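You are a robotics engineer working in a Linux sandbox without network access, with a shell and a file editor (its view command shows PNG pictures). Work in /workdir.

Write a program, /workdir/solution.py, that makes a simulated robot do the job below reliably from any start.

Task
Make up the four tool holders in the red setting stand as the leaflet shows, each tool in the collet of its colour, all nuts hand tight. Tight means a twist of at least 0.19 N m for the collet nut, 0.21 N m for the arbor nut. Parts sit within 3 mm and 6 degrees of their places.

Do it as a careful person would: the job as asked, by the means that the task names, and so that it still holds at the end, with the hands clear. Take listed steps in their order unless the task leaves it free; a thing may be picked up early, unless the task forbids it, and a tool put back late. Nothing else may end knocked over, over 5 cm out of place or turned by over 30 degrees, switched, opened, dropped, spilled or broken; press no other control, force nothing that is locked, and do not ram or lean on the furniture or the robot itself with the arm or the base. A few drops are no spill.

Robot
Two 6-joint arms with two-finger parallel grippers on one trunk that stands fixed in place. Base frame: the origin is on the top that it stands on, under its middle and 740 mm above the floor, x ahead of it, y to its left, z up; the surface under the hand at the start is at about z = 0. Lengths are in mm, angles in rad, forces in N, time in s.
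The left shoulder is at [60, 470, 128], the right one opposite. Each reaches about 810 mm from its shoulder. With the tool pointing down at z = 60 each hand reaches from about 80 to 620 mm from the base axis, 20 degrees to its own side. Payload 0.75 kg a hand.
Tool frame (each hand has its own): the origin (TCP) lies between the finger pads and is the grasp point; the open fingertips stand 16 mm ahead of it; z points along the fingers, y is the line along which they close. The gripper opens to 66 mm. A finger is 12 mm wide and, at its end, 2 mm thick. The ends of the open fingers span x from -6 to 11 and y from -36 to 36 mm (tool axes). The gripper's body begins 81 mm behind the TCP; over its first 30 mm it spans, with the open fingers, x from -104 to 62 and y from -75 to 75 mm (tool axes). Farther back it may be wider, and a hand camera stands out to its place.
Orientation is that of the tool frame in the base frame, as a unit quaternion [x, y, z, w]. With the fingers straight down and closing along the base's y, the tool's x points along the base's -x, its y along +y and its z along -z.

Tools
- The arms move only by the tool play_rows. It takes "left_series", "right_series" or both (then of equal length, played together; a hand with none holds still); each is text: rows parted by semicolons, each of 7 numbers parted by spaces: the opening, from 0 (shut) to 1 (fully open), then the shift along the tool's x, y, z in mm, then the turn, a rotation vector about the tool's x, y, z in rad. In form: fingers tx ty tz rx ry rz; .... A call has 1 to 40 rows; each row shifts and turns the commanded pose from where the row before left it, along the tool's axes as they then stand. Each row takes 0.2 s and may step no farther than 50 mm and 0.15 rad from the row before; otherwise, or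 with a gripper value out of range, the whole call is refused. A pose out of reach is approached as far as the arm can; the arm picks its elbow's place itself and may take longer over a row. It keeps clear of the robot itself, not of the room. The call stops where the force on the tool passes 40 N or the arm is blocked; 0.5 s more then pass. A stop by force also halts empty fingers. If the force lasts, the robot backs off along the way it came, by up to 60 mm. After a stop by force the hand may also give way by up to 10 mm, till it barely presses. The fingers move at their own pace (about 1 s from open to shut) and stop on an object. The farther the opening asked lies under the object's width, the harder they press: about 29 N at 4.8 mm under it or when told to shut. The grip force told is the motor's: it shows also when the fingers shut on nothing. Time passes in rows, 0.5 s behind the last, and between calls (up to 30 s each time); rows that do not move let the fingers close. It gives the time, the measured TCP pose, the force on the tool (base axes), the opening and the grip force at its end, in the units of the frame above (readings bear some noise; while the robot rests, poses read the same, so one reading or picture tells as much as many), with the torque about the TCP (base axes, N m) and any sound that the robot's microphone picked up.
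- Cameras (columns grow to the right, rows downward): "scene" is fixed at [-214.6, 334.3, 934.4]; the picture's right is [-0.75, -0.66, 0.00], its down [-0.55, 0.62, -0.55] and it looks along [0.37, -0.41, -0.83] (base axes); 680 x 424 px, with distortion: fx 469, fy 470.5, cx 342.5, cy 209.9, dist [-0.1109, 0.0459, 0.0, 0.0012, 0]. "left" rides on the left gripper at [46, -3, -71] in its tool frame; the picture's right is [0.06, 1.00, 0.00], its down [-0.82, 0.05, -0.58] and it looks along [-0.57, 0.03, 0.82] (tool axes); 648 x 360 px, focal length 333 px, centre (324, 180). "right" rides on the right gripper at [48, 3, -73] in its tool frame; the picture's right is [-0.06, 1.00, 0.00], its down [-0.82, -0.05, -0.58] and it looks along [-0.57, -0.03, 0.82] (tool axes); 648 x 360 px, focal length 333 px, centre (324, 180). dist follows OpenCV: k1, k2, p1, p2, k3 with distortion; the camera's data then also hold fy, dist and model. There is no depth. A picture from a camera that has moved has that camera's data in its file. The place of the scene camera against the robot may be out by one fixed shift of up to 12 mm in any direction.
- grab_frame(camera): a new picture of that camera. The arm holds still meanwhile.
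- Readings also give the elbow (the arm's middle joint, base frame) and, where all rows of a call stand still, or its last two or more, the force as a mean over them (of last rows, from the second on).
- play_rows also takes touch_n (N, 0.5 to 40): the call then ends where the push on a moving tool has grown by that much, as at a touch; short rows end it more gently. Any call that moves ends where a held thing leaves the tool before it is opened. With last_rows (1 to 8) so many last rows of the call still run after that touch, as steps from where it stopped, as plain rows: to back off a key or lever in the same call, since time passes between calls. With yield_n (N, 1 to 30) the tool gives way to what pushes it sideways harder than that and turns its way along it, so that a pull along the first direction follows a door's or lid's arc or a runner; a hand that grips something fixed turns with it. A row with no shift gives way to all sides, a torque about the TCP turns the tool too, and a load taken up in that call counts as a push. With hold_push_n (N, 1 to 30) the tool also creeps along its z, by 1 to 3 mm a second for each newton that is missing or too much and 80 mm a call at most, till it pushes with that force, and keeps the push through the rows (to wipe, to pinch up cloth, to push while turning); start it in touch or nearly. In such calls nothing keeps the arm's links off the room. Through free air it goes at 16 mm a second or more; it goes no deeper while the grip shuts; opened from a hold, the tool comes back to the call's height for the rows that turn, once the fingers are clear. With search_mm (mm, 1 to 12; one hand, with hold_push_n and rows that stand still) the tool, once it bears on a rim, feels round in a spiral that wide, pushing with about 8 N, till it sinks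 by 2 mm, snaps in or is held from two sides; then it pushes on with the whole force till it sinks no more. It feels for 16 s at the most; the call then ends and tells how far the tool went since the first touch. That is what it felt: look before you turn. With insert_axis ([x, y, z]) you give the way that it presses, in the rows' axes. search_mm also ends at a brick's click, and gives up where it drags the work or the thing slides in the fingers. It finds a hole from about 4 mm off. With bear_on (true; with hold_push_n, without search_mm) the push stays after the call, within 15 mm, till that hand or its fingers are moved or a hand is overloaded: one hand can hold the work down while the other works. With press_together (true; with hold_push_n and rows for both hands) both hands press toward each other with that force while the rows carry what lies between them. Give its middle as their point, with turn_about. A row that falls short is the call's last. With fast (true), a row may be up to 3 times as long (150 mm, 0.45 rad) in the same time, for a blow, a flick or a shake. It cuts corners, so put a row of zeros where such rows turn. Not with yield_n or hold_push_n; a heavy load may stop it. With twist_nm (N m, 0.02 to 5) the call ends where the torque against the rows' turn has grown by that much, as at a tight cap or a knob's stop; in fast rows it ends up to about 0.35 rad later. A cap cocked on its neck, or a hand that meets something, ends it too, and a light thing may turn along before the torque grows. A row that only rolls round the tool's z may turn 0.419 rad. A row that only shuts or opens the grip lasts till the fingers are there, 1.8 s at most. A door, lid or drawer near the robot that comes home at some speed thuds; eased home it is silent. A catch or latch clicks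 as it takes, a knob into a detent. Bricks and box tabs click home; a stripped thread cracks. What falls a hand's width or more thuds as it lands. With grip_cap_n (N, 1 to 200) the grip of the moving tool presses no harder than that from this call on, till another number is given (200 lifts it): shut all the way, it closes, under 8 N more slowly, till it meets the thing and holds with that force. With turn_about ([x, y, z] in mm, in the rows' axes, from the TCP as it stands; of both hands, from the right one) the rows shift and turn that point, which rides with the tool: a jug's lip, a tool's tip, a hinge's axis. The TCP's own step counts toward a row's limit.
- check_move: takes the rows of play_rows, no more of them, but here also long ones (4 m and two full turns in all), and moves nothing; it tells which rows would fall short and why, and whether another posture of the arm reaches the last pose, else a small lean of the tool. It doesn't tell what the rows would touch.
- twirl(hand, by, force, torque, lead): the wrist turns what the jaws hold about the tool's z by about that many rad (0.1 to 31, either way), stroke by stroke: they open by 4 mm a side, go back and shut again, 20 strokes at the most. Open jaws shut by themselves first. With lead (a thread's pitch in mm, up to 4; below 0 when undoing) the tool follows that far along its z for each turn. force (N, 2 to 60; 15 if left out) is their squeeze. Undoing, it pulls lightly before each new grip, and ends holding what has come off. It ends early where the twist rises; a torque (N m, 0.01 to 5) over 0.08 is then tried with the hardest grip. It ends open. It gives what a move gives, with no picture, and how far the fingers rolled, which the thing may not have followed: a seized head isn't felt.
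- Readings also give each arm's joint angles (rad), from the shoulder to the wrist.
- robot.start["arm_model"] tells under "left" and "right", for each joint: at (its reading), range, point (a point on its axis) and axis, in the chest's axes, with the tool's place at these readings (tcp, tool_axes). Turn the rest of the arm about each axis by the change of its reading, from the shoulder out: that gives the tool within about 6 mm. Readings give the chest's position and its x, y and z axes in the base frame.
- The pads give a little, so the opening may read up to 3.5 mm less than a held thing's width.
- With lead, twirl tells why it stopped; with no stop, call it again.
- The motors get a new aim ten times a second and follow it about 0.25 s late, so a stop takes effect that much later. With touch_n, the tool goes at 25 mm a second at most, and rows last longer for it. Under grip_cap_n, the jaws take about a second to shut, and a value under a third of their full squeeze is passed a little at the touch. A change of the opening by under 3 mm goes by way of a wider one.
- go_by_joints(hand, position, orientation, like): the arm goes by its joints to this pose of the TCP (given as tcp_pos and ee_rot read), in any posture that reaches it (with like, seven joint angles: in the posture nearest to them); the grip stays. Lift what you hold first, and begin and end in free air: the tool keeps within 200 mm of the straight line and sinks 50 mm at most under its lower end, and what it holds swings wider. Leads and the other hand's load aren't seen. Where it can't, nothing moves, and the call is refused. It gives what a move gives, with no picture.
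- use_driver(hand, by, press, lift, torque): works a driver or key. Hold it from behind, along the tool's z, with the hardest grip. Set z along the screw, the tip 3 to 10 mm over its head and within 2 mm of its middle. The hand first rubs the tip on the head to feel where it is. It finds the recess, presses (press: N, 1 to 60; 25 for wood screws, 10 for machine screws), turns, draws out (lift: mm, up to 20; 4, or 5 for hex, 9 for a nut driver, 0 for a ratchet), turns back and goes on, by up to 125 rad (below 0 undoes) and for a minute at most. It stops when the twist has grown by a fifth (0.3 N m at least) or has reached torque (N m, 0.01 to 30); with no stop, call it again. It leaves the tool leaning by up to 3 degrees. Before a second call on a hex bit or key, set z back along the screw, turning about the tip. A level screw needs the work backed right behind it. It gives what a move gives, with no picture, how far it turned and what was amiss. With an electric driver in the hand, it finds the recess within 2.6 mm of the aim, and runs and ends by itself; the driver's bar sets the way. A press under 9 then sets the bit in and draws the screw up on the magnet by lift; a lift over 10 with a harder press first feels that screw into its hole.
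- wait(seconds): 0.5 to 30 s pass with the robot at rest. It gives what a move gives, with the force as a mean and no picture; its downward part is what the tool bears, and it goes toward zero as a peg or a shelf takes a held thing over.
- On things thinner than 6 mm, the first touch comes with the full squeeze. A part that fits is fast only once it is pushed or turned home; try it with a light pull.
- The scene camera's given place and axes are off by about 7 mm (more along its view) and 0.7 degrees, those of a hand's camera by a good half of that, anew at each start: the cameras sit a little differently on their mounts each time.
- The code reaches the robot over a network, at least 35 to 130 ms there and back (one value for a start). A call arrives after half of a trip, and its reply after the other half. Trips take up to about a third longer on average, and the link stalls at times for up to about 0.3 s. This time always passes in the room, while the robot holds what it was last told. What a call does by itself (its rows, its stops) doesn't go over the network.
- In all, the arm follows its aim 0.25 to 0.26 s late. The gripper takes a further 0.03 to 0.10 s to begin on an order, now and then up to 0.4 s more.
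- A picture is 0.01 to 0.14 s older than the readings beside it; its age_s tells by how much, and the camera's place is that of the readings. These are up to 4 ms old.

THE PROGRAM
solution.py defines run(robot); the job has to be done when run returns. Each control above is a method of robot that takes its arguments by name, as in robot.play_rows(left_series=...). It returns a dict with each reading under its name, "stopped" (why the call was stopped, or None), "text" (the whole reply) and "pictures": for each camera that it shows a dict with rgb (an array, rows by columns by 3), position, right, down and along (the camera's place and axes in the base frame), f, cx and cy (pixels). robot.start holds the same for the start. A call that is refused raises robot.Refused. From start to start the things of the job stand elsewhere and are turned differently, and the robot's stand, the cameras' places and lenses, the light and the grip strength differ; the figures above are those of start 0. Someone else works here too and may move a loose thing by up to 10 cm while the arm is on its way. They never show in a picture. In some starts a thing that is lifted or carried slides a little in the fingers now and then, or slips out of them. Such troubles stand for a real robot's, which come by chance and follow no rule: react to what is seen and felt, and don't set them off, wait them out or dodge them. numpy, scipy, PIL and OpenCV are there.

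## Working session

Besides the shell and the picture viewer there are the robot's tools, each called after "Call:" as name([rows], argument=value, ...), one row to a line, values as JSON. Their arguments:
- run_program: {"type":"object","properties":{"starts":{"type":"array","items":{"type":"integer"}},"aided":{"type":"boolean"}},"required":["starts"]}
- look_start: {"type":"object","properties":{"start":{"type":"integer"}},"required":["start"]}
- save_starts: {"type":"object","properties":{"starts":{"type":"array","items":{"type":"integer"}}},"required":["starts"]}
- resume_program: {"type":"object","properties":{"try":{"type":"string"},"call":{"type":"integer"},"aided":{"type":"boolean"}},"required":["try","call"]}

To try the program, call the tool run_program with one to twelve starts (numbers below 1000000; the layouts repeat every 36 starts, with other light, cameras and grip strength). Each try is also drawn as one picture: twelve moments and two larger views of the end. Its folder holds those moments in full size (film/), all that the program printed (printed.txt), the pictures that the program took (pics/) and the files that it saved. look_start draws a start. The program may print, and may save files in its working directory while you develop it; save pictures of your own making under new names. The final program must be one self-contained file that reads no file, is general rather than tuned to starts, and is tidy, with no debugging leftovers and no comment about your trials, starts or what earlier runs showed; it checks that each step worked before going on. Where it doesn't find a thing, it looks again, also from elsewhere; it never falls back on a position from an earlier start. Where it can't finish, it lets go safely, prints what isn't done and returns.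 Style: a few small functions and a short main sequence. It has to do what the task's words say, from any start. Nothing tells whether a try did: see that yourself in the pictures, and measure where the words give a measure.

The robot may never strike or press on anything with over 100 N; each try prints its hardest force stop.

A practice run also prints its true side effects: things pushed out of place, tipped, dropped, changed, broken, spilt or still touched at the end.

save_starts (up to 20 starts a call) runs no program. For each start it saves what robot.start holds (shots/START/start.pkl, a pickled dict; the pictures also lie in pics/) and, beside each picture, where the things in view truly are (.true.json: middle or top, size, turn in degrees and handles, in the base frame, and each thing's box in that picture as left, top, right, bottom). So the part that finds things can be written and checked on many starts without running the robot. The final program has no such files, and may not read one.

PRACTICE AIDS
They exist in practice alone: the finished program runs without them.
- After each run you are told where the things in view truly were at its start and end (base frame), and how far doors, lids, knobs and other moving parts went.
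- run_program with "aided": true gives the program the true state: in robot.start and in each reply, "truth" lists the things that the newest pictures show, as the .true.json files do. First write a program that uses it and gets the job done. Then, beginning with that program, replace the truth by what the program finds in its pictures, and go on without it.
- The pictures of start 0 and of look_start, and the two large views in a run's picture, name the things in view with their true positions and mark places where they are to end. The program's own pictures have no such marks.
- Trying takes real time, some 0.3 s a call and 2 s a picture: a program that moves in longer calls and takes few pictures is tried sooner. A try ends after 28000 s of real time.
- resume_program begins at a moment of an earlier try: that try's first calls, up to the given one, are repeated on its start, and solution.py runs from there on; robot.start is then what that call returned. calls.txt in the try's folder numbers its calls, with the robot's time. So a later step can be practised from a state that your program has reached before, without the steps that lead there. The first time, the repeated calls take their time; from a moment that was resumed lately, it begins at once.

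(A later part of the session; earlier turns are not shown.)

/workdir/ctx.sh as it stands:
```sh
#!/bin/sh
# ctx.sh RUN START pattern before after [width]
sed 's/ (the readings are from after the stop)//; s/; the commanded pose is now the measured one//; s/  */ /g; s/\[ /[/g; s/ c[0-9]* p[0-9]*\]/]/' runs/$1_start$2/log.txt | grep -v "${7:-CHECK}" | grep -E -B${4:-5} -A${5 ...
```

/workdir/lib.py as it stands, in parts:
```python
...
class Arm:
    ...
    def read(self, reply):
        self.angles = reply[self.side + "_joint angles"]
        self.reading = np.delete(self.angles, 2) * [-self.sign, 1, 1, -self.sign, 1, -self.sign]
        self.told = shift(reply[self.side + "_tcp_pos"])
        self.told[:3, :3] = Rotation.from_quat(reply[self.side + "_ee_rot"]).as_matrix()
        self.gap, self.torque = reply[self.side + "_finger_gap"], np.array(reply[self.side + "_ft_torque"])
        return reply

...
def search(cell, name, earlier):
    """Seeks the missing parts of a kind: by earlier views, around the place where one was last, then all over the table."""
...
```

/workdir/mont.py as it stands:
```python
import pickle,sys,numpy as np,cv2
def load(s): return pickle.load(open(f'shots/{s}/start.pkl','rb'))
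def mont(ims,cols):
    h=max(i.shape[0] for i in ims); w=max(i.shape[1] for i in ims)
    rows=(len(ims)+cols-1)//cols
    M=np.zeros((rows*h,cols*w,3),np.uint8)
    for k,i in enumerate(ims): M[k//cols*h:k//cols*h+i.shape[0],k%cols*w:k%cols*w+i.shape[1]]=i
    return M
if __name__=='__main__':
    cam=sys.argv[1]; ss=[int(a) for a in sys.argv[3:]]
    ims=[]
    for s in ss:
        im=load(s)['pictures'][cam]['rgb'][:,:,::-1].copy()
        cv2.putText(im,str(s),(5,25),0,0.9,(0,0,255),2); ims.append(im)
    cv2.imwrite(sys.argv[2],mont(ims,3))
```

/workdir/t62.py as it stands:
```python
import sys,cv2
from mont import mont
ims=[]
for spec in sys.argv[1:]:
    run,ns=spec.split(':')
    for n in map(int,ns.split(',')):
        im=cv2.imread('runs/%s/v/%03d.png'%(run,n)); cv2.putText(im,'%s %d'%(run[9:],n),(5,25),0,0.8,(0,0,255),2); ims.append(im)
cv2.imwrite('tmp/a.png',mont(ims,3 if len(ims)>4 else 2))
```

```bash
cd /workdir && ./ctx.sh 035 92 "PLAN drill" 0 45 200 | head -60; cat runs/035_start92/held.txt | grep -n drill | head -60
```

```text
[817.4] PLAN drill cost 3.1 take 1.2 from [426.88 -450.32 55.47] to [241.82 109.68 118. ] [0. 0. 1.]
[820.5] look drill pic [106, 107] match 0.12 [-0.09 0. 0.16] at [426.39 -450.5 8.14] [0.01 0. 1. ]
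[823.0] settle 1 [-0.41 -0.85 1.62]
[824.6] settle 1 [0.37 -0.64 -0.12]
[825.6] gripped drill right h 74 tilt -36 gap 5.9
[827.5] slide 0
[827.5] load drill pic 108 share 0.00 gap 5.9 [-0. -0. 0. -0. 0. 0.]
[827.5] believed [426.88 -449.42 110.7 ] tilt 0.1
[827.5] TRUE drill [429.0, -452.0, 111.0] yaw -91.0 tilt 1 [63.0, 158.0]
[833.3] slide 0
[833.3] load drill pic 109 share 0.00 gap 6.0 [-0. 0. 0. 0. 0. 0.]
[833.3] believed [242.16 109.95 220.68] tilt 0.4
[833.3] TRUE drill [245.0, 109.0, 221.0] yaw 164.0 tilt 2 [173.0, 269.0]
[833.3] target share 0.43 [0.3 0.31 0. ]
[835.3] settle 2 [0.62 0.03 0.39]
[837.0] over the hole 3.2
[842.5] settle 6 [-0.03 0.89 -0.17]
[844.6] peck 0 0 [0.62 0.64 28.77]
[845.6] settle 1 [-0.14 0.83 0.47]
[847.5] peck 1.7 0 [2.03 4.28 32.39]
[854.0] settle 7 [0.17 -0.45 0.27]
[855.9] peck -1.7 0 [0.55 3.87 32.7 ]
[861.8] settle 6 [-0.22 0.41 0.92]
[863.7] peck 0 1.5 [2.98 5.46 31.15]
[868.5] settle 5 [0.22 0.28 -0.43]
[870.4] peck 0 -1.5 [-0.44 0.14 20.64]
[871.7] slid to 11 [1.6 0.55 12.6 ]
[873.0] slid to 0 [2.25 -0.7 1.81]
[873.0] put at [1.06 -0.2 1.81]
[873.0] TRUE drill [244.0, 102.0, 169.0] yaw 161.0 tilt 28 [125.0, 214.0]
[874.8] SOUND heard: thud F[-2.0, -2.5, -1.8] T[0.04, -0.04, -0.02] gap 24.5
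[874.8] let go [2.36 -1.54 0.84]
[880.4] look drill pic [110] match 0.00 [0.22 -0.43 -0.49] at [242.11 109.17 117.51] [-0. 0. 1.]
[887.6] look drill pic [111] match 0.00 [0.34 0.37 -0.49] at [242.29 110.06 117.51] [-0. -0. 1.]
[891.4] look drill pic [112] match 0.00 [-0.16 -0.37 0.2 ] at [241.71 109.48 118.2 ] [-0. -0. 1.]
[891.4] TRUE drill [266.0, 60.0, 16.0] yaw 86.0 tilt 90 [11.0, 21.0]
[891.4] SEARCH drill
[899.6] follow up drill 0.32 [265.94 60.73 14.86]
[911.5] found drill 0.36 [263.74 61.58 15.21] [1. -0.05 -0. ]
[911.5] TROUBLE the drill was not where it had been 
[930.7] look drill pic [117] match 0.41 [-1.42 0.8 -0.51] at [214.91 64.69 13.16] [1. -0.05 0.03]
[930.7] merit 21.40 reversed 11.94
[930.7] TRUE drill [266.0, 60.0, 16.0] yaw 86.0 tilt 90 [11.0, 21.0]
[930.7] PLAN drill cost 27.7 take 19.3 from [262.33 62.39 14.7 ] to [241.82 109.68 118. ] [0. 0. 1.]
[935.8] look drill pic [117, 118] match 0.44 [-1.54 0.28 0.72] at [213.37 65.09 14.25] [1. -0.05 0.02]
[938.2] settle 1 [-0.29 0.26 1.79]
[939.5] settle 1 [0.13 0.06 0.84]
[940.8] gripped drill left h 62 tilt -60 gap 6.6
[942.7] slide 0
[942.7] load drill pic 119 share 0.56 gap 6.6 [-0. -0.02 0.01 -0. 0.02 -0.6 ]
[942.7] believed [261.48 61.8 65.35] tilt 88.7
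[942.7] TRUE drill [266.0, 59.0, 65.0] yaw 86.0 tilt 90 [60.0, 70.0]
[951.7] slide 0
[951.7] load drill pic 120 share 0.73 gap 6.5 [-0.06 -0.05 -0.11 0.08 -0.01 -0.39]
[951.7] believed [242.87 108.94 220.78] tilt 0.4
[951.7] TRUE drill [247.0, 106.0, 221.0] yaw -6.0 tilt 1 [173.0, 268.0]
[951.7] target share 0.58 [-0.78 1.18 0.06]
[953.7] settle 2 [-0.3 0.87 0.08]
[955.5] over the hole 7.1
[957.3] settle 2 [0.73 0.14 0.73]
96:[ 827.5 c782] play_rows drill [ 426.9 -449.4  110.7] 0.1 true ([429.0, -452.0, 110.0], 1) gap 5.9 F [0.2, 0.0, -2.1]
97:[ 833.3 c786] play_rows drill [242.2 110.  220.7] 0.4 true ([245.0, 109.0, 221.0], 2) gap 6.0 F [-1.5, -6.5, -2.3]
98:[ 834.4 c789] play_rows drill [240.8 111.1 217.4] 0.3 true ([244.0, 110.0, 218.0], 1) gap 6.0 F [2.0, 6.7, 1.8]
99:[ 835.3 c791] play_rows drill [242.5 109.7 219.7] 0.4 true ([245.0, 109.0, 220.0], 1) gap 6.0 F [2.2, 6.5, 1.7]
100:[ 837.0 c793] play_rows drill [242.7 110.  202.5] 0.2 true ([246.0, 109.0, 203.0], 1) gap 6.0 F [1.6, 7.2, 1.8]
101:[ 837.9 c795] play_rows drill [243.2 109.9 204.3] 0.1 true ([246.0, 109.0, 205.0], 1) gap 6.0 F [-2.8, -5.8, -2.9]
102:[ 838.8 c797] play_rows drill [243.  110.3 205.2] 0.2 true ([246.0, 109.0, 206.0], 1) gap 6.0 F [-2.2, -5.8, -2.6]
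103:[ 839.7 c799] play_rows drill [241.2 109.8 201.9] 0.3 true ([244.0, 109.0, 202.0], 1) gap 6.0 F [0.9, 2.1, 1.0]
104:[ 840.6 c801] play_rows drill [241.5 108.9 202.3] 0.4 true ([245.0, 108.0, 203.0], 1) gap 6.0 F [-1.7, -5.0, -2.9]
105:[ 841.6 c803] play_rows drill [243.3 110.1 207.3] 0.3 true ([247.0, 109.0, 208.0], 1) gap 6.0 F [-1.4, -5.6, -2.1]
106:[ 842.5 c805] play_rows drill [242.2 110.7 204.1] 0.2 true ([246.0, 110.0, 205.0], 1) gap 6.0 F [-0.7, 1.0, 1.4]
107:[ 844.6 c807] play_rows drill [242.6 110.1 194.3] 0.7 true ([246.0, 109.0, 195.0], 1) gap 6.0 F [0.1, 3.4, 1.0]
108:[ 845.6 c809] play_rows drill [241.7 108.8 204.8] 0.4 true ([245.0, 108.0, 205.0], 1) gap 6.0 F [-1.2, -5.0, -1.6]
109:[ 847.5 c811] play_rows drill [243.6 112.7 197.9] 1.9 true ([247.0, 110.0, 199.0], 6) gap 6.4 F [0.5, 4.4, 10.2]
110:[ 848.4 c813] play_rows drill [243.1 112.4 204.3] 0.2 true ([246.0, 110.0, 205.0], 7) gap 6.4 F [-1.1, -5.5, -2.7]
111:[ 849.4 c815] play_rows drill [244.  111.5 202.8] 0.4 true ([246.0, 109.0, 205.0], 7) gap 6.4 F [2.3, 7.0, 1.0]
112:[ 850.3 c817] play_rows drill [242.3 111.5 206.3] 0.3 true ([245.0, 109.0, 207.0], 7) gap 6.4 F [2.2, 5.3, 1.2]
113:[ 851.2 c819] play_rows drill [241.2 111.9 206.4] 0.3 true ([244.0, 109.0, 207.0], 7) gap 6.4 F [-1.6, -4.2, -1.8]
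114:[ 852.1 c821] play_rows drill [243.5 111.3 204.5] 0.2 true ([246.0, 109.0, 206.0], 7) gap 6.4 F [-1.8, -5.0, -1.8]
115:[ 853.0 c823] play_rows drill [244.  111.2 201.7] 0.1 true ([247.0, 109.0, 202.0], 7) gap 6.4 F [0.9, 1.8, 1.6]
116:[ 854.0 c825] play_rows drill [242.5 111.4 204.6] 0.2 true ([246.0, 109.0, 206.0], 7) gap 6.4 F [-0.5, -4.4, -1.1]
117:[ 855.9 c827] play_rows drill [242.4 113.  198.2] 1.1 true ([245.0, 110.0, 199.0], 8) gap 6.4 F [2.3, 4.2, 3.3]
118:[ 856.8 c829] play_rows drill [241.5 110.2 202.8] 0.1 true ([243.0, 107.0, 204.0], 9) gap 6.4 F [-3.2, -5.5, -3.0]
119:[ 857.8 c831] play_rows drill [245.  109.8 204.2] 0.2 true ([248.0, 107.0, 206.0], 9) gap 6.4 F [-1.6, -6.2, -2.4]
120:[ 858.8 c833] play_rows drill [244.7 109.7 203.5] 0.2 true ([247.0, 107.0, 205.0], 9) gap 6.4 F [2.9, 7.3, 1.4]
121:[ 859.7 c835] play_rows drill [242.3 109.5 205.3] 0.0 true ([245.0, 106.0, 206.0], 9) gap 6.4 F [2.4, 6.0, 0.8]
122:[ 860.6 c837] play_rows drill [242.7 110.7 206.1] 0.4 true ([246.0, 108.0, 207.0], 8) gap 6.4 F [-1.0, -1.5, -1.0]
123:[ 861.8 c839] play_rows drill [243.3 110.1 205.2] 0.2 true ([246.0, 107.0, 206.0], 9) gap 6.4 F [-2.3, -3.5, -2.0]
124:[ 863.7 c841] play_rows drill [245.1 114.  196.6] 1.7 true ([247.0, 109.0, 198.0], 16) gap 6.4 F [1.1, 5.3, 10.8]
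125:[ 864.7 c843] play_rows drill [241.9 109.7 203. ] 0.5 true ([244.0, 105.0, 205.0], 18) gap 6.4 F [-2.3, -6.2, -2.7]
126:[ 865.7 c845] play_rows drill [241.5 109.2 202.2] 0.2 true ([243.0, 104.0, 204.0], 18) gap 6.4 F [2.2, 6.9, 2.3]
127:[ 866.6 c847] play_rows drill [239.1 111.2 208.5] 0.3 true ([242.0, 106.0, 211.0], 17) gap 6.4 F [-0.9, -1.8, -1.7]
128:[ 867.5 c849] play_rows drill [237.9 110.2 201.9] 0.3 true ([241.0, 105.0, 204.0], 17) gap 6.4 F [1.7, 5.8, 1.8]
129:[ 868.5 c851] play_rows drill [240.7 110.4 203.9] 0.2 true ([243.0, 105.0, 205.0], 17) gap 6.4 F [-1.7, -5.8, -1.7]
130:[ 870.4 c853] play_rows drill [241.6 110.2 186.1] 0.2 true ([244.0, 105.0, 188.0], 19) gap 6.4 F [0.2, 0.9, 1.9]
131:[ 871.7 c855] play_rows drill [242.  110.7 178.1] 0.3 true ([244.0, 105.0, 180.0], 22) gap 6.4 F [-0.4, 0.8, 2.2]
132:[ 873.0 c857] play_rows drill [242.8 109.6 167.3] 0.1 true ([244.0, 102.0, 169.0], 28) gap 6.4 F [-0.4, 0.3, 2.2]
133:[ 873.8 c858] play_rows drill [242.7 108.7 165.2] 0.5 true ([244.0, 102.0, 169.0], 28) gap 6.4 F [-0.8, -1.7, -1.2]
134:[ 874.8 c859] play_rows drill [243.1 108.5 166.3] 0.5 true ([268.0, 71.0, 24.0], 95) gap 24.5 F [-2.0, -2.5, -1.8]
135:[ 942.7 c921] play_rows drill [261.2  61.8  64.8] 88.7 true ([266.0, 59.0, 65.0], 90) gap 6.6 F [-0.1, -0.3, -2.6]
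136:[ 951.7 c925] play_rows drill [242.6 108.9 220.5] 0.2 true ([248.0, 105.0, 222.0], 1) gap 6.5 F [-0.6, -1.0, 1.4]
137:[ 952.8 c928] play_rows drill [240.9 110.5 216.1] 0.7 true ([245.0, 107.0, 217.0], 1) gap 6.5 F [4.3, -5.2, 0.6]
138:[ 953.7 c930] play_rows drill [240.7 111.9 219.4] 0.2 true ([246.0, 108.0, 221.0], 1) gap 6.5 F [4.4, -3.9, 0.6]
139:[ 955.5 c932] play_rows drill [241.3 111.  206.4] 0.4 true ([246.0, 107.0, 208.0], 1) gap 6.5 F [0.1, -1.1, 1.5]
140:[ 956.4 c934] play_rows drill [241.2 111.2 206.7] 0.4 true ([246.0, 107.0, 207.0], 1) gap 6.5 F [-3.8, 2.6, -2.4]
141:[ 957.3 c936] play_rows drill [241.7 111.1 205.1] 0.1 true ([246.0, 107.0, 206.0], 1) gap 6.5 F [-3.7, 3.4, -1.2]
142:[ 959.2 c938] play_rows drill [241.  110.8 187.4] 0.3 true ([246.0, 107.0, 189.0], 1) gap 6.5 F [0.9, -0.1, 0.9]
143:[ 960.6 c940] play_rows drill [240.2 110.4 178.8] 0.2 true ([245.0, 107.0, 180.0], 0) gap 6.5 F [0.5, 0.4, 0.5]
144:[ 961.8 c942] play_rows drill [240.2 110.9 168.7] 0.3 true ([245.0, 107.0, 170.0], 0) gap 6.5 F [1.0, -0.7, 1.1]
145:[ 962.7 c944] play_rows drill [240.4 110.7 164.9] 0.3 true ([245.0, 107.0, 166.0], 1) gap 6.5 F [1.5, -0.3, 1.0]
146:[ 963.5 c945] play_rows drill [240.4 110.7 164.9] 0.4 true ([245.0, 107.0, 166.0], 1) gap 6.5 F [0.6, -0.7, 0.0]
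147:[ 964.5 c946] play_rows drill [240.3 110.4 165.1] 0.3 true ([245.0, 108.0, 166.0], 0) gap 23.4 F [0.6, 0.2, 0.2]
```

```bash
cd /workdir && sed -n 186,226p src/e_room.py; cat > t124.py <<'E'
import re,glob,sys
import numpy as np
rows=[]
for d in sorted(glob.glob('runs/03[0-5]_start*')):
    try: log=open(d+'/log.txt').read().splitlines()
    except Exception as e:
        print(d,e); break
    held={}
    for l in open(d+'/held.txt'):
        m=re.match(r'\[\s*([\d.]+) c\d+\] \w+ (.*?) \[(.*?)\] ([\d.]+) true \(\[(.*?)\], (\d+)\) gap ([\d.]+) F \[(.*)\]',l)
        if m: held[m.group(1)]=m
    for l in log:
        m=re.match(r'\[([\d.]+)\] peck (\S+) (\S+) \[(.*)\]',l)
        if m and m.group(1) in held:
            h=held[m.group(1)]
            miss=np.array(m.group(4).split(),float)
            top={'drill':47.5,'reamer':50,'end mill':42}[h.group(2)]
            rows.append((d[5:],m.group(1),h.group(2),m.group(2),m.group(3),miss,float(h.group(5).split(',')[2])-top,int(h.group(6)),h.group(8)))
print(len(rows))
for r in rows:
    if r[5][2]>25 or r[7]>4: print(*r)
print(np.histogram([r[5][2] for r in rows],np.arange(14,40,1)))
E
ls runs/035_start92 | head -20; python t124.py | cut -c1-170 | head -120
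```

```text
                return
            raise Trouble("the %s arm was stopped on its way" % arm.side)
    arm.mishaps = np.vstack([arm.mishaps, goal])
    raise Trouble("there is no free way for the %s arm" % arm.side)


def glide(arm, goal, step=15.0, free=True):
    """Moves the tool along a line."""
    path = arm.solve(straight(arm.tool, goal, step))
    if np.isnan(path).any() or np.abs(np.diff(np.vstack([arm.joints, path]), axis=0)).max() > 0.8:
        arm.mishaps = np.vstack([arm.mishaps, arm.joints])
        raise Trouble("the %s arm cannot reach" % arm.side)
    if not arm.follow(path, free):
        raise Trouble("the %s hand was stopped" % arm.side)


def settle(arm, goal, tolerance=1.0, point=np.zeros(3), step=15.0):
    """Brings the tool to a pose in free air, correcting till a point of its frame is in place.

    Height counts half. Returns how far off the point stays.
    """
    misses = []
    for _ in range(8):
        glide(arm, goal, step)
        misses.append(carried(arm.tool, point[None])[0] - carried(goal, point[None])[0])
        blocked = len(misses) > 2 and length(misses[-1]) > 4 and length(np.ptp(misses[-3:], axis=0)) < 2
        if blocked or length(misses[-1] * [1, 1, 0.5]) < tolerance:
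            break
    dbg("settle", len(misses), misses[-1])
    return length(misses[-1] * [1, 1, 0.5])


def descend(arm):
    """Lowers the hand till it, or what it holds, rests on something."""
    for _ in range(30):
        height = arm.tool[Z, 3]
        glide(arm, shift(-12 * UP) @ arm.tool, 6, free=False)
        if arm.tool[Z, 3] > height - 4:
            return


cal.pkl
calls.txt
ck_survey.pkl
film
film.png
held.txt
log.txt
mov.pkl
pics
printed.txt
solution.py
v
0
(array([0, 0, 0, 0, 0, 0, 0, 0, 0, 0, 0, 0, 0, 0, 0, 0, 0, 0, 0, 0, 0, 0,
       0, 0, 0]), array([14, 15, 16, 17, 18, 19, 20, 21, 22, 23, 24, 25, 26, 27, 28, 29, 30,
       31, 32, 33, 34, 35, 36, 37, 38, 39]))
```

```bash
cd /workdir && grep -n peck runs/035_start92/log.txt | head -3; cat lg.sh; cat dev/hooks.py | head -90
```

```text
400:[ 844.6 c807 p110] peck 0 0 [ 0.62  0.64 28.77]
402:[ 847.5 c811 p110] peck 1.7 0 [ 2.03  4.28 32.39]
404:[ 855.9 c827 p110] peck -1.7 0 [ 0.55  3.87 32.7 ]
#!/bin/sh
# lg.sh RUN START [grep-pattern]
sed -n '/CHECKPOINT/,$p' runs/$1_start$2/log.txt | sed 's/ (the readings are from after the stop)//; s/; the commanded pose is now the measured one//; s/  */ /g; s/\[ /[/g; s/ c[0-9]* p[0-9]*\]/]/' | grep -E "${3:-.}" | cut -c1-${4:-330}
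# ---- development hooks
import pickle as _pk, time as _time, os as _os
np.set_printoptions(suppress=True, linewidth=200, precision=2)
_LOG=open('log.txt','w'); _T=[0.0]; _N=[0]; _CALLS=[0]; _TRUTH=[None]; _MOV=[]
_CK=[0]; _HL=open('held.txt','w'); _ARMS=[]
_init=Arm.__init__
def init(s,*a): _init(s,*a); _ARMS.append(s)
Arm.__init__=init
def dbg(*a):
    print('[%6.1f c%d p%d]'%(_T[0],_CALLS[0],_N[0]),*a,file=_LOG,flush=True)
class Spy:
    def __init__(s,robot): s._r=robot; s.start=robot.start; s.Refused=robot.Refused; _TRUTH[0]=robot.start.get('truth')
    def __getattr__(s,name):
        f=getattr(s._r,name)
        def call(**kw):
            r=f(**kw); _CALLS[0]+=1; _T[0]=r.get('t',_T[0])
            if r.get('truth'): _TRUTH[0]=r['truth']
            if name=='check_move':
                if "every row is in reach" not in r["text"] and _CK[0]!=int(_T[0]): _CK[0]=int(_T[0]); dbg("  CHECK",r['text'][:300].replace('\n',' '))
                return r
            for arm in _ARMS:
                if arm.held is not None and name!='grab_frame' and _TRUTH[0]:
                    q=np.delete(r[arm.side+'_joint angles'],2)*[-arm.sign,1,1,-arm.sign,1,-arm.sign]; b=arm.held.at(arm.tool_at(q+arm.offsets)@arm.in_hand)
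                    T=[t for t in _TRUTH[0] if tname(t)==b.name]; t=min(T,key=lambda t:length(t['centre']-b.centre)) if T else None
                    print('[%6.1f c%d]'%(_T[0],_CALLS[0]),name,b.name,b.centre.round(1),'%.1f'%np.degrees(np.arccos(b.axis[2])),'true',t and (t['centre'],t['tilt']),'gap',r[arm.side+'_finger_gap'],'F',r[arm.side+'_wrist_force'],file=_HL,flush=True)
            if name not in ('grab_frame','go_by_joints') and (name!='play_rows' or 'hold_push_n' in kw or r['stopped'] or 'out of reach' in r['text']):
                side=kw.get('hand') or ('left' if 'left_series' in kw else 'right')
                dbg('  CALL',name,[k for k in kw if 'series' not in k],'stopped',r['stopped'],'|',short(r,side))
            elif name=='play_rows' and ('ound' in r['text'] or 'heard' in r['text']): dbg('  SOUND',short(r,'left' if 'left_series' in kw else 'right'))
            return r
        return call
def short(r,side):
    keep=[l for l in r['text'].split('\n') if not l.startswith(('left_','right_','chest','t:','stops so','stopped')) and 'joints allow' not in l]
    return ' '.join(keep)[:420]+' F%s T%s gap %s'%(r.get(side+'_wrist_force'),r.get(side+'_ft_torque'),r.get(side+'_finger_gap'))
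_look=Arm.look
def look(s):
    v=_look(s); v.n=_N[0]; _N[0]+=1
    _os.makedirs('v',exist_ok=True); cv2.imwrite('v/%03d.png'%v.n,v.rgb[...,::-1])
    _pk.dump(dict(side=s.side,reading=v.reading,gap=v.gap,errors=s.errors,built_mount=s.built_mount,shoulder=s.built_shoulder,grey=s.lens.grey,truth=_TRUTH[0],t=_T[0],call=_CALLS[0],
                  held=None if s.held is None else (s.held.name,s.in_hand)),open('v/%03d.pkl'%v.n,'wb'))
    return v
Arm.look=look
_follow=Arm.follow
def follow(s,path,free=True,**kw):
    q0=s.reading; r=_follow(s,path,free,**kw)
    _MOV.append((s.side,q0,np.array(path)-s.offsets,s.command.copy(),s.reading,s.bias.copy(),free,None if s.held is None else (s.held.name,s.held.at(s.in_hand).centre))); return r
Arm.follow=follow
_fit=fit_edges
def save(name,obj): _pk.dump(obj,open(name+'.pkl','wb'))
class _P(_pk.Pickler):
    def persistent_id(s,o):
        if isinstance(o,type) and globals().get(o.__name__) is o: return ('g',o.__name__)
        if isinstance(o,Spy): return ('r',)
        if isinstance(o,Solid):
            own=[k for k in KINDS if KINDS[k].solid is o]
            named=[k for k,v in globals().items() if v is o]
            return ('s',own[0]) if own else ('g',named[0]) if named else None
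def checkpoint(cell,name):
    save('cal',([a.errors for a in cell.arms],cell.stand,[(s[0].side,)+s[1:] for s in cell.sightings],[a.lens.grey for a in cell.arms])); dbg([n for n in KINDS if cell.missing(n)])
    try: _P(open('ck_%s.pkl'%name,'wb')).dump((cell,_CALLS[0],_N[0],_T[0])); dbg('CHECKPOINT',name,'call',_CALLS[0])
    except Exception as e: dbg('no checkpoint',repr(e))
def restore(robot,path):
    class U(_pk.Unpickler):
        def persistent_load(s,p): return globals()[p[1]] if p[0]=='g' else robot if p[0]=='r' else KINDS[p[1]].solid
    cell,_CALLS[0],_N[0],_T[0]=U(open(path,'rb')).load(); return cell
def tr(*names):
    for t in _TRUTH[0] or []:
        if any(n in t['name'] for n in names): dbg('   TRUE',t['name'],t['centre'],'yaw',t['yaw'],'tilt',t['tilt'],t.get('foot_top_z'))

def guarded(f):
    def run(robot):
        import traceback
        try: f(Spy(robot))
        except Exception as e:
            dbg(traceback.format_exc()); print('EXC',repr(e)[:100])
        save('mov',_MOV); dbg('END cpu %.0f rss %d'%(_time.process_time(),__import__('resource').getrusage(0).ru_maxrss//1024))
    return run
def trn(thing):
    T=[t for t in _TRUTH[0] or [] if tname(t)==thing.name]
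    if T:
        t=min(T,key=lambda t:length(np.array(t['centre'])-thing.centre)); dbg('   TRUE',t['name'],t['centre'],'yaw',t['yaw'],'tilt',t['tilt'],t.get('foot_top_z'))

def tname(t): return {'collet chuck':'chuck','brush arbor':'arbor','spacer sleeve':'spacer','deburring brush':'brush','brush washer':'washer'}.get(t['name'],t['name'])
```

```bash
cd /workdir && sed -i 's/m=re.match(r.\\\[(\[\\d.\]+)\\\] peck/m=re.match(r'"'"'\\[\\s*([\\d.]+) c\\d+ p\\d+\\] peck/' t124.py && grep -n "peck" t124.py && python t124.py | cut -c1-170 | head -120
```

```text
13:        m=re.match(r'\[\s*([\d.]+) c\d+ p\d+\] peck (\S+) (\S+) \[(.*)\]',l)
246
030_start40 890.3 reamer 0 0 [ 1.45  0.7  32.85] 150.0 2 2.5, 3.8, 5.3
030_start40 898.8 reamer 1.7 0 [-1.36 -1.06 34.5 ] 152.0 2 3.0, 3.9, 5.3
030_start40 902.8 reamer -1.7 0 [ 1.69  1.15 25.3 ] 143.0 2 1.7, 5.2, 1.1
030_start44 755.4 drill 0 0 [ 1.32  0.21 25.96] 144.5 1 2.5, 5.7, 1.4
030_start47 694.1 drill 0 0 [-0.09  1.34 26.61] 147.5 1 3.2, 6.9, 2.4
030_start61 922.3 drill 0 0 [ 0.71  1.37 27.1 ] 131.5 1 0.8, 5.2, 1.3
030_start61 1102.0 drill 0 0 [ 0.15 -1.63 34.3 ] 151.5 4 0.6, 1.6, 16.7
030_start61 1106.7 drill 1.7 0 [-1.74 -1.56 24.83] 141.5 5 0.6, -0.7, 2.8
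030_start61 1173.0 reamer 0 0 [ 0.09  1.87 29.91] 148.0 1 1.2, 3.4, 1.5
030_start61 1178.1 reamer 1.7 0 [-0.04  1.48 28.05] 145.0 0 1.8, 5.5, 1.8
031_start50 984.5 end mill 0 0 [-0.36  1.28 25.4 ] 143.0 1 -0.4, 0.6, 1.1
031_start52 715.3 drill 0 0 [-1.37  0.49 25.67] 143.5 0 2.9, 4.9, 2.1
031_start52 742.5 reamer 0 0 [ 1.33  0.86 26.05] 145.0 1 2.2, 4.7, 0.8
031_start53 579.7 drill 0 0 [-0.75  0.49 28.38] 149.5 1 2.5, 5.7, 1.1
031_start53 582.6 drill 1.7 0 [ 3.55  4.32 31.4 ] 151.5 2 1.4, 1.4, 10.7
031_start53 591.4 drill -1.7 0 [-0.56  0.08 31.29] 151.5 2 2.9, 4.4, 6.2
031_start53 600.1 drill 0 1.5 [-1.08  0.5  30.25] 151.5 3 3.4, 3.8, 4.9
031_start53 607.0 drill 0 -1.5 [ 2.38 -0.27 30.69] 152.5 2 2.7, 4.2, 5.5
031_start56 678.0 drill 0 0 [ 2.07  2.25 33.44] 152.5 1 1.6, 3.9, 5.0
031_start56 716.0 reamer 0 0 [-1.27  0.68 27.21] 146.0 1 2.3, 5.5, 1.3
031_start56 746.9 end mill 0 0 [-0.24 -1.2  26.83] 146.0 1 0.7, 3.5, -0.8
031_start57 887.5 drill 0 0 [-0.25  1.63 29.19] 149.5 7 0.9, 5.4, 4.0
031_start57 891.8 drill 1.7 0 [-0.1  -1.36 26.5 ] 146.5 7 2.3, 7.2, 2.1
032_start59 705.6 drill 0 0 [-0.32  1.03 25.57] 144.5 4 1.2, 6.4, 1.8
032_start59 757.6 reamer 0 0 [-0.07 -1.87 25.3 ] 144.0 2 3.3, 8.0, 1.1
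032_start65 755.5 drill 0 0 [ 0.42  1.04 28.08] 149.5 2 3.7, 6.4, 4.0
032_start65 765.7 drill 1.7 0 [ 2.5   3.15 30.21] 150.5 2 2.8, 4.3, 5.7
032_start65 774.7 drill -1.7 0 [-0.69 -0.09 30.91] 152.5 1 1.5, 4.2, 5.7
032_start65 778.7 drill 0 1.5 [-2.13  2.74 31.42] 152.5 1 1.3, 4.4, 6.5
032_start65 782.8 drill 0 -1.5 [ 2.71  0.52 27.68] 149.5 1 2.1, 6.8, 2.1
032_start65 789.8 drill 3.2 0 [ 1.7   2.27 26.33] 148.5 0 1.9, 5.4, 2.2
032_start65 872.6 end mill 0 0 [-0.34  1.56 25.35] 143.0 1 1.7, 2.3, 1.9
032_start66 793.3 drill 0 0 [ 0.54  1.33 33.53] 151.5 4 2.1, 3.9, 5.9
032_start66 797.5 drill 1.7 0 [ 0.22  3.06 34.34] 151.5 4 1.5, 4.1, 7.1
032_start66 800.4 drill -1.7 0 [-0.47 -2.11 27.6 ] 145.5 2 2.1, 4.5, 2.3
032_start66 807.4 drill 0 1.5 [-0.56  0.44 26.91] 145.5 0 1.8, 4.5, 1.2
032_start69 728.2 reamer 0 0 [-0.04  0.77 26.7 ] 146.0 0 1.2, 4.4, 0.9
032_start69 757.8 end mill 0 0 [-0.3  -1.72 31.98] 152.0 1 3.2, 4.3, 7.6
032_start71 837.2 reamer 0 0 [-0.43  0.9  28.94] 145.0 1 1.9, 5.7, 1.5
032_start71 841.5 reamer 1.7 0 [ 0.83 -1.77 26.91] 144.0 1 2.3, 7.5, 1.2
033_start72 648.4 drill 0 0 [-0.59  2.69 37.9 ] 151.5 2 1.0, 6.8, 5.7
033_start72 689.0 reamer 0 0 [ 0.73  0.85 27.89] 146.0 1 1.3, 4.3, 2.0
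033_start72 735.0 end mill 0 0 [ 0.16  3.77 35.  ] 151.0 2 2.5, 3.0, 9.8
033_start72 744.3 end mill 1.7 0 [ 2.34  1.81 34.22] 151.0 2 2.1, 3.1, 8.3
033_start73 753.9 drill 0 0 [-1.15  0.73 34.14] 151.5 1 1.9, 4.3, 6.4
033_start75 669.4 drill 0 0 [ 1.36 -0.93 25.41] 151.5 2 1.8, -1.1, 11.3
033_start75 693.4 drill 0 0 [ 0.88 -0.54 21.38] 153.5 5 -0.5, 0.1, 2.1
033_start77 780.2 reamer 0 0 [ 1.32  0.65 28.06] 148.0 0 1.0, 5.7, 2.4
033_start77 785.2 reamer 1.7 0 [-2.23 -0.3  32.88] 152.0 1 1.9, 6.6, 5.1
033_start77 790.2 reamer -1.7 0 [-0.63  1.57 26.24] 146.0 1 1.3, 6.9, 1.5
033_start77 824.5 end mill 0 0 [ 0.24 -0.59 27.63] 146.0 1 1.7, 5.3, 1.4
033_start77 827.9 end mill 1.7 0 [ 2.89  2.93 31.94] 151.0 2 2.0, 5.1, 6.7
033_start78 2059.8 drill 0 0 [-0.41  1.29 30.31] 150.5 2 1.2, 6.0, 2.9
033_start79 835.0 drill 0 0 [ 0.55  0.49 26.27] 147.5 1 1.2, 6.7, 1.2
033_start79 891.4 reamer 0 0 [ 2.31  1.16 32.  ] 152.0 3 2.6, 4.6, 4.4
033_start79 898.0 reamer 1.7 0 [-1.05 -1.13 27.54] 147.0 2 2.0, 6.1, 2.0
033_start79 901.9 reamer -1.7 0 [ 0.15  2.91 31.91] 152.0 2 2.0, 4.2, 5.7
033_start79 910.5 reamer 0 1.5 [ 1.74  0.9  32.51] 152.0 2 1.6, 4.2, 4.6
033_start79 954.0 end mill 0 0 [ 1.05 -0.25 28.46] 148.0 1 1.0, 5.2, 3.0
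033_start79 959.9 end mill 1.7 0 [ 0.44  1.02 29.49] 149.0 1 1.9, 3.4, 7.4
033_start81 673.4 reamer 0 0 [-0.1   0.59 25.55] 145.0 1 2.7, 8.2, 1.0
034_start82 1147.7 drill 0 0 [ 1.68 -0.31 26.98] 144.5 0 1.5, 6.0, 1.3
034_start82 1185.3 reamer 0 0 [ 1.01  0.28 26.05] 143.0 0 1.3, 5.0, 1.9
034_start83 681.0 drill 0 0 [ 0.68  1.72 28.36] 149.5 1 3.0, 5.5, 2.7
034_start86 787.9 reamer 0 0 [-0.39  2.19 32.86] 150.0 1 2.2, 6.5, 3.2
034_start87 586.1 reamer 0 0 [-2.89  5.57 36.87] 140.0 17 9.3, -4.0, 16.4
034_start87 592.0 reamer 1.7 0 [ 5.57  4.03 36.42] 139.0 15 7.3, -3.0, 19.5
034_start87 600.3 reamer -1.7 0 [ 0.71  4.95 34.54] 138.0 18 10.0, -3.9, 17.5
034_start87 604.8 reamer 0 1.5 [ 1.29  2.64 37.45] 140.0 16 7.2, -2.9, 12.9
034_start87 613.5 reamer 0 -1.5 [-0.91 -1.89 20.79] 124.0 20 3.0, 3.6, 2.2
034_start87 1565.0 reamer 0 0 [-0.92  0.85 21.25] 140.0 22 0.5, 0.7, 1.4
034_start89 575.4 drill 0 0 [ 0.7   0.59 27.07] 147.5 1 3.9, 6.2, 1.3
034_start90 596.0 drill 0 0 [ 1.13 -0.61 26.06] 144.5 1 2.2, 5.4, -0.3
035_start92 844.6 drill 0 0 [ 0.62  0.64 28.77] 147.5 1 0.1, 3.4, 1.0
035_start92 847.5 drill 1.7 0 [ 2.03  4.28 32.39] 151.5 6 0.5, 4.4, 10.2
035_start92 855.9 drill -1.7 0 [ 0.55  3.87 32.7 ] 151.5 8 2.3, 4.2, 3.3
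035_start92 863.7 drill 0 1.5 [ 2.98  5.46 31.15] 150.5 16 1.1, 5.3, 10.8
035_start92 870.4 drill 0 -1.5 [-0.44  0.14 20.64] 140.5 19 0.2, 0.9, 1.9
035_start92 1001.9 reamer 0 0 [-2.000e-02  4.900e-01  3.027e+01] 148.0 1 2.2, 3.2, 0.3
035_start93 717.1 drill 0 0 [-0.43  2.83 29.76] 149.5 2 0.9, 3.4, 3.7
035_start93 726.0 drill 1.7 0 [-0.11 -0.32 30.06] 149.5 3 2.0, 6.5, 2.0
035_start93 734.6 drill -1.7 0 [ 0.58  1.33 26.31] 145.5 2 2.0, 6.7, 1.2
035_start93 779.3 reamer 0 0 [ 1.    0.35 32.02] 152.0 1 1.2, 4.9, 4.9
035_start93 783.6 reamer 1.7 0 [ 1.79 -0.05 33.02] 152.0 1 0.4, 3.9, 4.9
035_start93 789.7 reamer -1.7 0 [ 4.43  8.21 32.31] 151.0 8 2.0, 4.0, 11.6
035_start93 793.2 reamer 0 1.5 [ 2.75  0.33 32.97] 152.0 6 1.3, 5.1, 4.9
035_start93 796.7 reamer 0 -1.5 [ 0.5   3.76 33.33] 152.0 8 2.5, 5.4, 4.8
035_start93 804.6 reamer 3.2 0 [-3.03 -2.48 19.61] 140.0 11 0.4, 1.5, 2.5
035_start93 946.3 reamer 0 0 [ 3.89 -5.63 31.56] 150.0 160 3.7, -3.9, 18.2
035_start93 954.3 reamer 1.7 0 [ 3.64 -4.03 31.86] 150.0 161 -0.1, -1.0, 9.0
035_start93 956.9 reamer -1.7 0 [-1.52  2.24 21.02] 140.0 157 0.0, -0.9, 1.4
035_start96 790.1 drill 0 0 [-0.82 -0.06 26.2 ] 144.5 1 2.3, 5.2, 1.1
(array([ 2,  2,  1,  3,  8, 21, 31, 31, 28, 23, 11,  9, 15,  8,  8,  4,  7,
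        9, 10,  4,  6,  1,  2,  2,  0]), array([14, 15, 16, 17, 18, 19, 20, 21, 22, 23, 24, 25, 26, 27, 28, 29, 30,
       31, 32, 33, 34, 35, 36, 37, 38, 39]))
```

```bash
cd /workdir && cat > t125.py <<'E'
import re,glob,sys
import numpy as np
np.set_printoptions(suppress=True,precision=1)
out=[]
for d in sorted(glob.glob('runs/03[0-5]_start*')):
    log=open(d+'/log.txt').read().splitlines()
    held={}
    for l in open(d+'/held.txt'):
        m=re.match(r'\[\s*([\d.]+) c\d+\] \w+ (.*?) \[(.*?)\] ([\d.]+) true \(\[(.*?)\], (\d+)\) gap ([\d.]+) F \[(.*)\]',l)
        if m: held[m.group(1)]=m
    tilt=None
    for l in log:
        m=re.search(r'gripped (drill|reamer|end mill) (\w+) h (\d+) tilt (-?\d+)',l)
        if m: tilt=int(m.group(4)); side=m.group(2); tot=np.zeros(6); shares=[]; first=True
        m=re.search(r'load (drill|reamer|end mill) pic \d+ share ([\d.]+) gap [\d.]+ \[(.*)\]',l)
        if m and tilt is not None:
            shares.append(float(m.group(2)))
            if shares[-1]>0.25: tot+=np.array(m.group(3).split(),float)
        m=re.search(r'target share ([\d.]+) \[(.*)\]',l)
        if m: tg=(m.group(1),np.array(m.group(2).split(),float))
        m=re.match(r'\[\s*([\d.]+) c\d+ p\d+\] peck 0 0 \[(.*)\]',l)
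        if m and m.group(1) in held and first:
            first=False
            h=held[m.group(1)]
            miss=np.array(m.group(2).split(),float)
            top={'drill':47.5,'reamer':50,'end mill':42}[h.group(2)]
            foot=float(h.group(5).split(',')[2])-top
            out.append((foot>=150.5,d[5:],h.group(2),side,tilt,shares,tot[3:],miss,tg))
for o in out:
    if o[0]: print(*o)
import collections
c=collections.Counter((o[3],o[4],o[0]) for o in out)
for k in sorted(c): print(k,c[k])
blind=[o for o in out if o[4] in(-24,-36,-48,-60)]
print('blind x shift',[(round(o[6][0],1),int(o[0])) for o in blind if abs(o[6][0])>0.7])
print('other x shift',[(round(o[6][0],1),int(o[0])) for o in out if o not in blind and abs(o[6][0])>0.7]) if 0 else None
E
python t125.py | cut -c1-200
```

```text
True 030_start61 drill left 90 [0.63, 0.68] [0.6 0.3 1.3] [ 0.1 -1.6 34.3] ('0.00', array([0., 0., 0.]))
True 031_start56 drill right -36 [0.33, 0.52] [-1.1  0.  -0.7] [ 2.1  2.2 33.4] ('0.57', array([-0.4,  0. , -0. ]))
True 032_start66 drill right 24 [0.6, 0.6] [ 0.4 -0.5  0.3] [ 0.5  1.3 33.5] ('0.66', array([2.5, 1.1, 0.4]))
True 032_start69 end mill right 0 [0.7, 0.63] [-1.   0.4  1.4] [-0.3 -1.7 32. ] ('0.54', array([-1.4,  0.4, -0. ]))
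True 033_start72 drill right -48 [0.44, 0.4] [-0.4 -0.1 -0.5] [-0.6  2.7 37.9] ('0.51', array([ 0.4, -0. ,  0. ]))
True 033_start72 end mill right 0 [0.43, 0.42] [-0.1  0.1  0.7] [ 0.2  3.8 35. ] ('0.33', array([1.3, 0.2, 0.2]))
True 033_start73 drill right 24 [0.81, 0.83] [ 0.5 -0.3 -0.2] [-1.1  0.7 34.1] ('0.00', array([0., 0., 0.]))
True 033_start75 drill left 0 [0.71, 0.79, 0.64] [ 1.1  0.2 -1.2] [ 1.4 -0.9 25.4] ('0.55', array([-0.6,  1.3, -0.2]))
True 033_start78 drill right -60 [0.12, 0.37] [0.5 0.3 1.1] [-0.4  1.3 30.3] ('0.53', array([-0.2,  0.3, -0. ]))
True 033_start79 reamer right -36 [0.36, 0.47] [ 0.1 -0.   0.1] [ 2.3  1.2 32. ] ('0.72', array([-0.9, -0.3, -0. ]))
True 035_start93 reamer right -36 [0.8, 0.42] [2.6 0.2 2. ] [ 1.   0.3 32. ] ('0.71', array([ 0.1, -0.2,  0. ]))
('left', -75, False) 1
('left', -60, False) 1
('left', 0, False) 11
('left', 0, True) 1
('left', 24, False) 1
('left', 90, True) 1
('right', -90, False) 1
('right', -60, False) 5
('right', -60, True) 1
('right', -48, False) 19
('right', -48, True) 1
('right', -36, False) 18
('right', -36, True) 3
('right', 0, False) 65
('right', 0, True) 2
('right', 12, False) 16
('right', 24, False) 34
('right', 24, True) 2
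('right', 75, False) 1
blind x shift [(np.float64(1.1), 0), (np.float64(1.1), 0), (np.float64(-1.1), 1), (np.float64(0.8), 0), (np.float64(1.0), 0), (np.float64(1.2), 0), (np.float64(-1.0), 0), (np.float64(0.7), 0), (np.flo
```

```bash
cd /workdir && grep -h "merit " runs/03[0-5]_start*/log.txt | awk '{printf "%.1f ", $(NF-2)-$NF}'; echo; ./ctx.sh 035 93 "merit 14.78" 14 14 180; cat t122.py | head -40
```

```text
8.4 3.8 3.6 4.6 3.1 3.0 2.9 3.0 0.7 -1.7 1.2 0.3 1.6 1.4 1.7 1.6 1.2 1.5 0.1 2.0 1.0 0.3 1.8 9.5 1.0 1.4 1.9 2.5 1.5 -0.9 2.0 
[865.9] merit 17.44 reversed 14.97
[865.9] TRUE reamer [290.0, 33.0, 17.0] yaw 117.0 tilt 90 [10.0, 24.0]
[865.9] TROUBLE there is no way to take the reamer 
[870.5] SEARCH reamer
[872.5] follow up reamer 0.39 [285.28 36.24 30.58]
[878.6] found reamer 0.37 [291.77 36.08 17.22] [0.89 0.46 -0.02]
[883.4] look reamer pic [107] match 0.40 [0.38 -1.69 0.14] at [248.15 10.66 17.98] [0.88 0.47 -0.01]
[883.4] merit 16.69 reversed 15.20
[883.4] TRUE reamer [290.0, 33.0, 17.0] yaw 117.0 tilt 90 [10.0, 24.0]
[883.4] SHOVE reamer left cost 23.9 [-18.47 -16.84 0. ] tool [356.23 67.01 27.36] [-0.64 0. -0.76]
[897.1] settle 2 [-1.23 -0.77 0.37]
[901.3] TRUE reamer [279.0, 28.0, 17.0] yaw 118.0 tilt 90 [11.0, 23.0]
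[911.6] found reamer 0.29 [279.67 29.52 13.34] [0.88 0.37 -0.31]
[916.7] look reamer pic [110] match 0.31 [-0.06 1.45 5.62] at [238.05 7.36 33.64] [0.83 0.47 -0.29]
[916.7] merit 14.78 reversed 15.68
[916.7] TRUE reamer [279.0, 28.0, 17.0] yaw 118.0 tilt 90 [11.0, 23.0]
[916.7] PLAN reamer cost 11.0 take 10.2 from [274.62 28.13 20.72] to [295.9 76.38 118. ] [0. 0. 1.]
[921.1] look reamer pic [110, 111] match 0.28 [-0.94 0.17 -0.49] at [315.25 52.41 6.44] [-0.83 -0.48 0.28]
[923.1] settle 1 [0.37 1.43 -1.2 ]
[925.4] settle 2 [-0.48 0.2 -2.26]
[926.4] gripped reamer left h 76 tilt 24 gap 8.3
[928.2] slide 0
[928.2] load reamer pic 112 share 0.55 gap 8.2 [-0.35 -0. 0.16 0.02 0.09 0.51]
[928.2] believed [272.85 26.94 74.32] tilt 73.7
[928.2] TRUE reamer [278.0, 27.0, 72.0] yaw 120.0 tilt 90 [66.0, 79.0]
[935.1] slide 0
[935.1] load reamer pic 113 share 0.63 gap 8.2 [-0.04 0.02 0.01 0.14 -0.15 -1.13]
[935.1] believed [295.66 76.59 229.08] tilt 0.3
[935.1] TRUE reamer [296.0, 72.0, 221.0] yaw -68.0 tilt 164 [171.0, 270.0]
from t36 import *
def cover(run):
    cell,views=open_run(run)
    m=re.search(r' p(\d+)\] CHECKPOINT',open('runs/%s/log.txt'%run).read()); sv=[v for v in views[:int(m[1])] if v.gap>60]
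    pts=printed_points(sv); return cell,sv,pts
if __name__=='__main__':
  for run in sys.argv[1:]:
    cell,sv,points=cover(run)
    points = points[(np.abs(points - [580, 0, 145]) < [220, 650, 130]).all(1)]
    on_sheet, best = points[:0], None
    for yaw in np.radians(span(-30, 30, 0.5)):
        turned = carried(spin(Z, -yaw), points)
        foot = turned[:, X] - np.tan(LEAFLET_LEAN) * turned[:, Z]
        line = np.convolve(np.bincount(np.clip(foot, 0, 999).astype(int), minlength=9), np.ones(5), "same").argmax()
        if np.sum(np.abs(foot - line) < 3) > len(on_sheet):
            on_sheet, best = turned[np.abs(foot - line) < 3], (np.degrees(yaw),line)
    a=np.sort(on_sheet[:,Y]); c=find_leaflet(sv)
    print(run,len(points),len(on_sheet),'yaw %.1f line %d'%best,'across',a[:4],a[-4:],'cover y',c[:,Y].min().round(),c[:,Y].max().round(),flush=True)
```

```bash
cd /workdir && for f in runs/03[0-5]_start*/log.txt; do grep -H -A1 "merit " $f | grep -v '^--' | paste - - | awk -v f=$f '{print}' | sed 's/runs\///; s/\/log.txt//g; s/  */ /g' | cut -c1-190; done | awk '{print}' | sed 's/\t.*TRUE/ TRUE/' ; python t62.py 035_start93:107,110,112,113
```

```text
030_start61:[1076.6 c904 p118] merit 21.42 reversed 13.06 TRUE drill [412.0, 43.0, 4.0] yaw 31.0 tilt 90 [-1.0, 10.0]
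034_start84:[ 808.8 c838 p118] merit 17.71 reversed 13.88 TRUE end mill [362.0, -230.0, 6.0] yaw -5.0 tilt 90 [-2.0, 14.0]
034_start84:[ 843.5 c863 p121] merit 17.39 reversed 13.81 TRUE end mill [371.0, -216.0, 6.0] yaw 7.0 tilt 90 [-2.0, 13.0]
034_start84:[ 882.6 c906 p125] merit 17.75 reversed 13.20 TRUE end mill [115.0, -98.0, 6.0] yaw -180.0 tilt 90 [-2.0, 14.0]
034_start87:[ 652.2 c728 p97] merit 18.22 reversed 15.13 TRUE reamer [257.0, -115.0, 17.0] yaw 6.0 tilt 90 [12.0, 23.0]
034_start87:[ 658.3 c737 p98] merit 18.19 reversed 15.19 TRUE reamer [257.0, -115.0, 17.0] yaw 6.0 tilt 90 [12.0, 23.0]
034_start87:[ 664.6 c746 p99] merit 17.87 reversed 14.94 TRUE reamer [257.0, -115.0, 17.0] yaw 6.0 tilt 90 [12.0, 23.0]
034_start87:[ 670.5 c755 p100] merit 17.87 reversed 14.83 TRUE reamer [257.0, -115.0, 17.0] yaw 6.0 tilt 90 [12.0, 23.0]
034_start87:[ 701.4 c782 p104] merit 16.43 reversed 15.78 TRUE reamer [257.0, -115.0, 17.0] yaw 6.0 tilt 90 [12.0, 23.0]
034_start87:[ 729.9 c809 p108] merit 17.17 reversed 18.91 TRUE reamer [257.0, -115.0, 17.0] yaw 6.0 tilt 90 [12.0, 23.0]
034_start87:[ 754.9 c830 p112] merit 16.95 reversed 15.73 TRUE reamer [257.0, -115.0, 17.0] yaw 6.0 tilt 90 [12.0, 23.0]
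034_start87:[1161.3 c1230 p203] merit 17.40 reversed 17.13 TRUE reamer [257.0, -115.0, 17.0] yaw 6.0 tilt 90 [12.0, 23.0]
034_start87:[1185.2 c1251 p207] merit 16.44 reversed 14.81 TRUE reamer [257.0, -115.0, 17.0] yaw 6.0 tilt 90 [12.0, 23.0]
034_start87:[1225.3 c1281 p210] merit 18.06 reversed 16.61 TRUE reamer [252.0, -108.0, 17.0] yaw -1.0 tilt 90 [11.0, 23.0]
034_start87:[1283.5 c1330 p215] merit 18.71 reversed 17.06 TRUE reamer [252.0, -108.0, 17.0] yaw -1.0 tilt 90 [11.0, 23.0]
034_start87:[1311.2 c1357 p219] merit 17.21 reversed 15.64 TRUE reamer [252.0, -108.0, 17.0] yaw -1.0 tilt 90 [11.0, 23.0]
034_start87:[1370.9 c1407 p225] merit 16.83 reversed 15.60 TRUE reamer [252.0, -108.0, 17.0] yaw -1.0 tilt 90 [11.0, 23.0]
034_start87:[1394.8 c1428 p229] merit 18.56 reversed 17.06 TRUE reamer [252.0, -108.0, 17.0] yaw -1.0 tilt 90 [11.0, 23.0]
034_start87:[1422.4 c1452 p233] merit 14.36 reversed 14.26 TRUE reamer [252.0, -108.0, 17.0] yaw -1.0 tilt 90 [11.0, 23.0]
034_start87:[1450.0 c1479 p237] merit 16.48 reversed 14.47 TRUE reamer [252.0, -108.0, 17.0] yaw -1.0 tilt 90 [11.0, 23.0]
034_start87:[1506.2 c1534 p246] merit 17.38 reversed 16.37 TRUE reamer [252.0, -108.0, 17.0] yaw -1.0 tilt 90 [11.0, 23.0]
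034_start87:[1537.7 c1558 p249] merit 15.90 reversed 15.60 TRUE reamer [249.0, -168.0, 17.0] yaw 10.0 tilt 90 [11.0, 23.0]
034_start87:[1544.4 c1567 p250] merit 15.92 reversed 14.07 TRUE reamer [249.0, -168.0, 17.0] yaw 10.0 tilt 90 [11.0, 23.0]
035_start92:[ 930.7 c909 p118] merit 21.40 reversed 11.94 TRUE drill [266.0, 60.0, 16.0] yaw 86.0 tilt 90 [11.0, 21.0]
035_start93:[ 846.5 c881 p101] merit 16.72 reversed 15.71 TRUE reamer [290.0, 33.0, 17.0] yaw 117.0 tilt 90 [10.0, 24.0]
035_start93:[ 852.9 c890 p102] merit 17.06 reversed 15.66 TRUE reamer [290.0, 33.0, 17.0] yaw 117.0 tilt 90 [10.0, 24.0]
035_start93:[ 859.8 c899 p103] merit 17.38 reversed 15.44 TRUE reamer [290.0, 33.0, 17.0] yaw 117.0 tilt 90 [10.0, 24.0]
035_start93:[ 865.9 c908 p104] merit 17.44 reversed 14.97 TRUE reamer [290.0, 33.0, 17.0] yaw 117.0 tilt 90 [10.0, 24.0]
035_start93:[ 883.4 c929 p108] merit 16.69 reversed 15.20 TRUE reamer [290.0, 33.0, 17.0] yaw 117.0 tilt 90 [10.0, 24.0]
035_start93:[ 916.7 c956 p111] merit 14.78 reversed 15.68 TRUE reamer [279.0, 28.0, 17.0] yaw 118.0 tilt 90 [11.0, 23.0]
035_start93:[1012.7 c1068 p120] merit 17.11 reversed 15.08 TRUE reamer [175.0, 38.0, 5.0] yaw 81.0 tilt 90 [-2.0, 12.0]
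```

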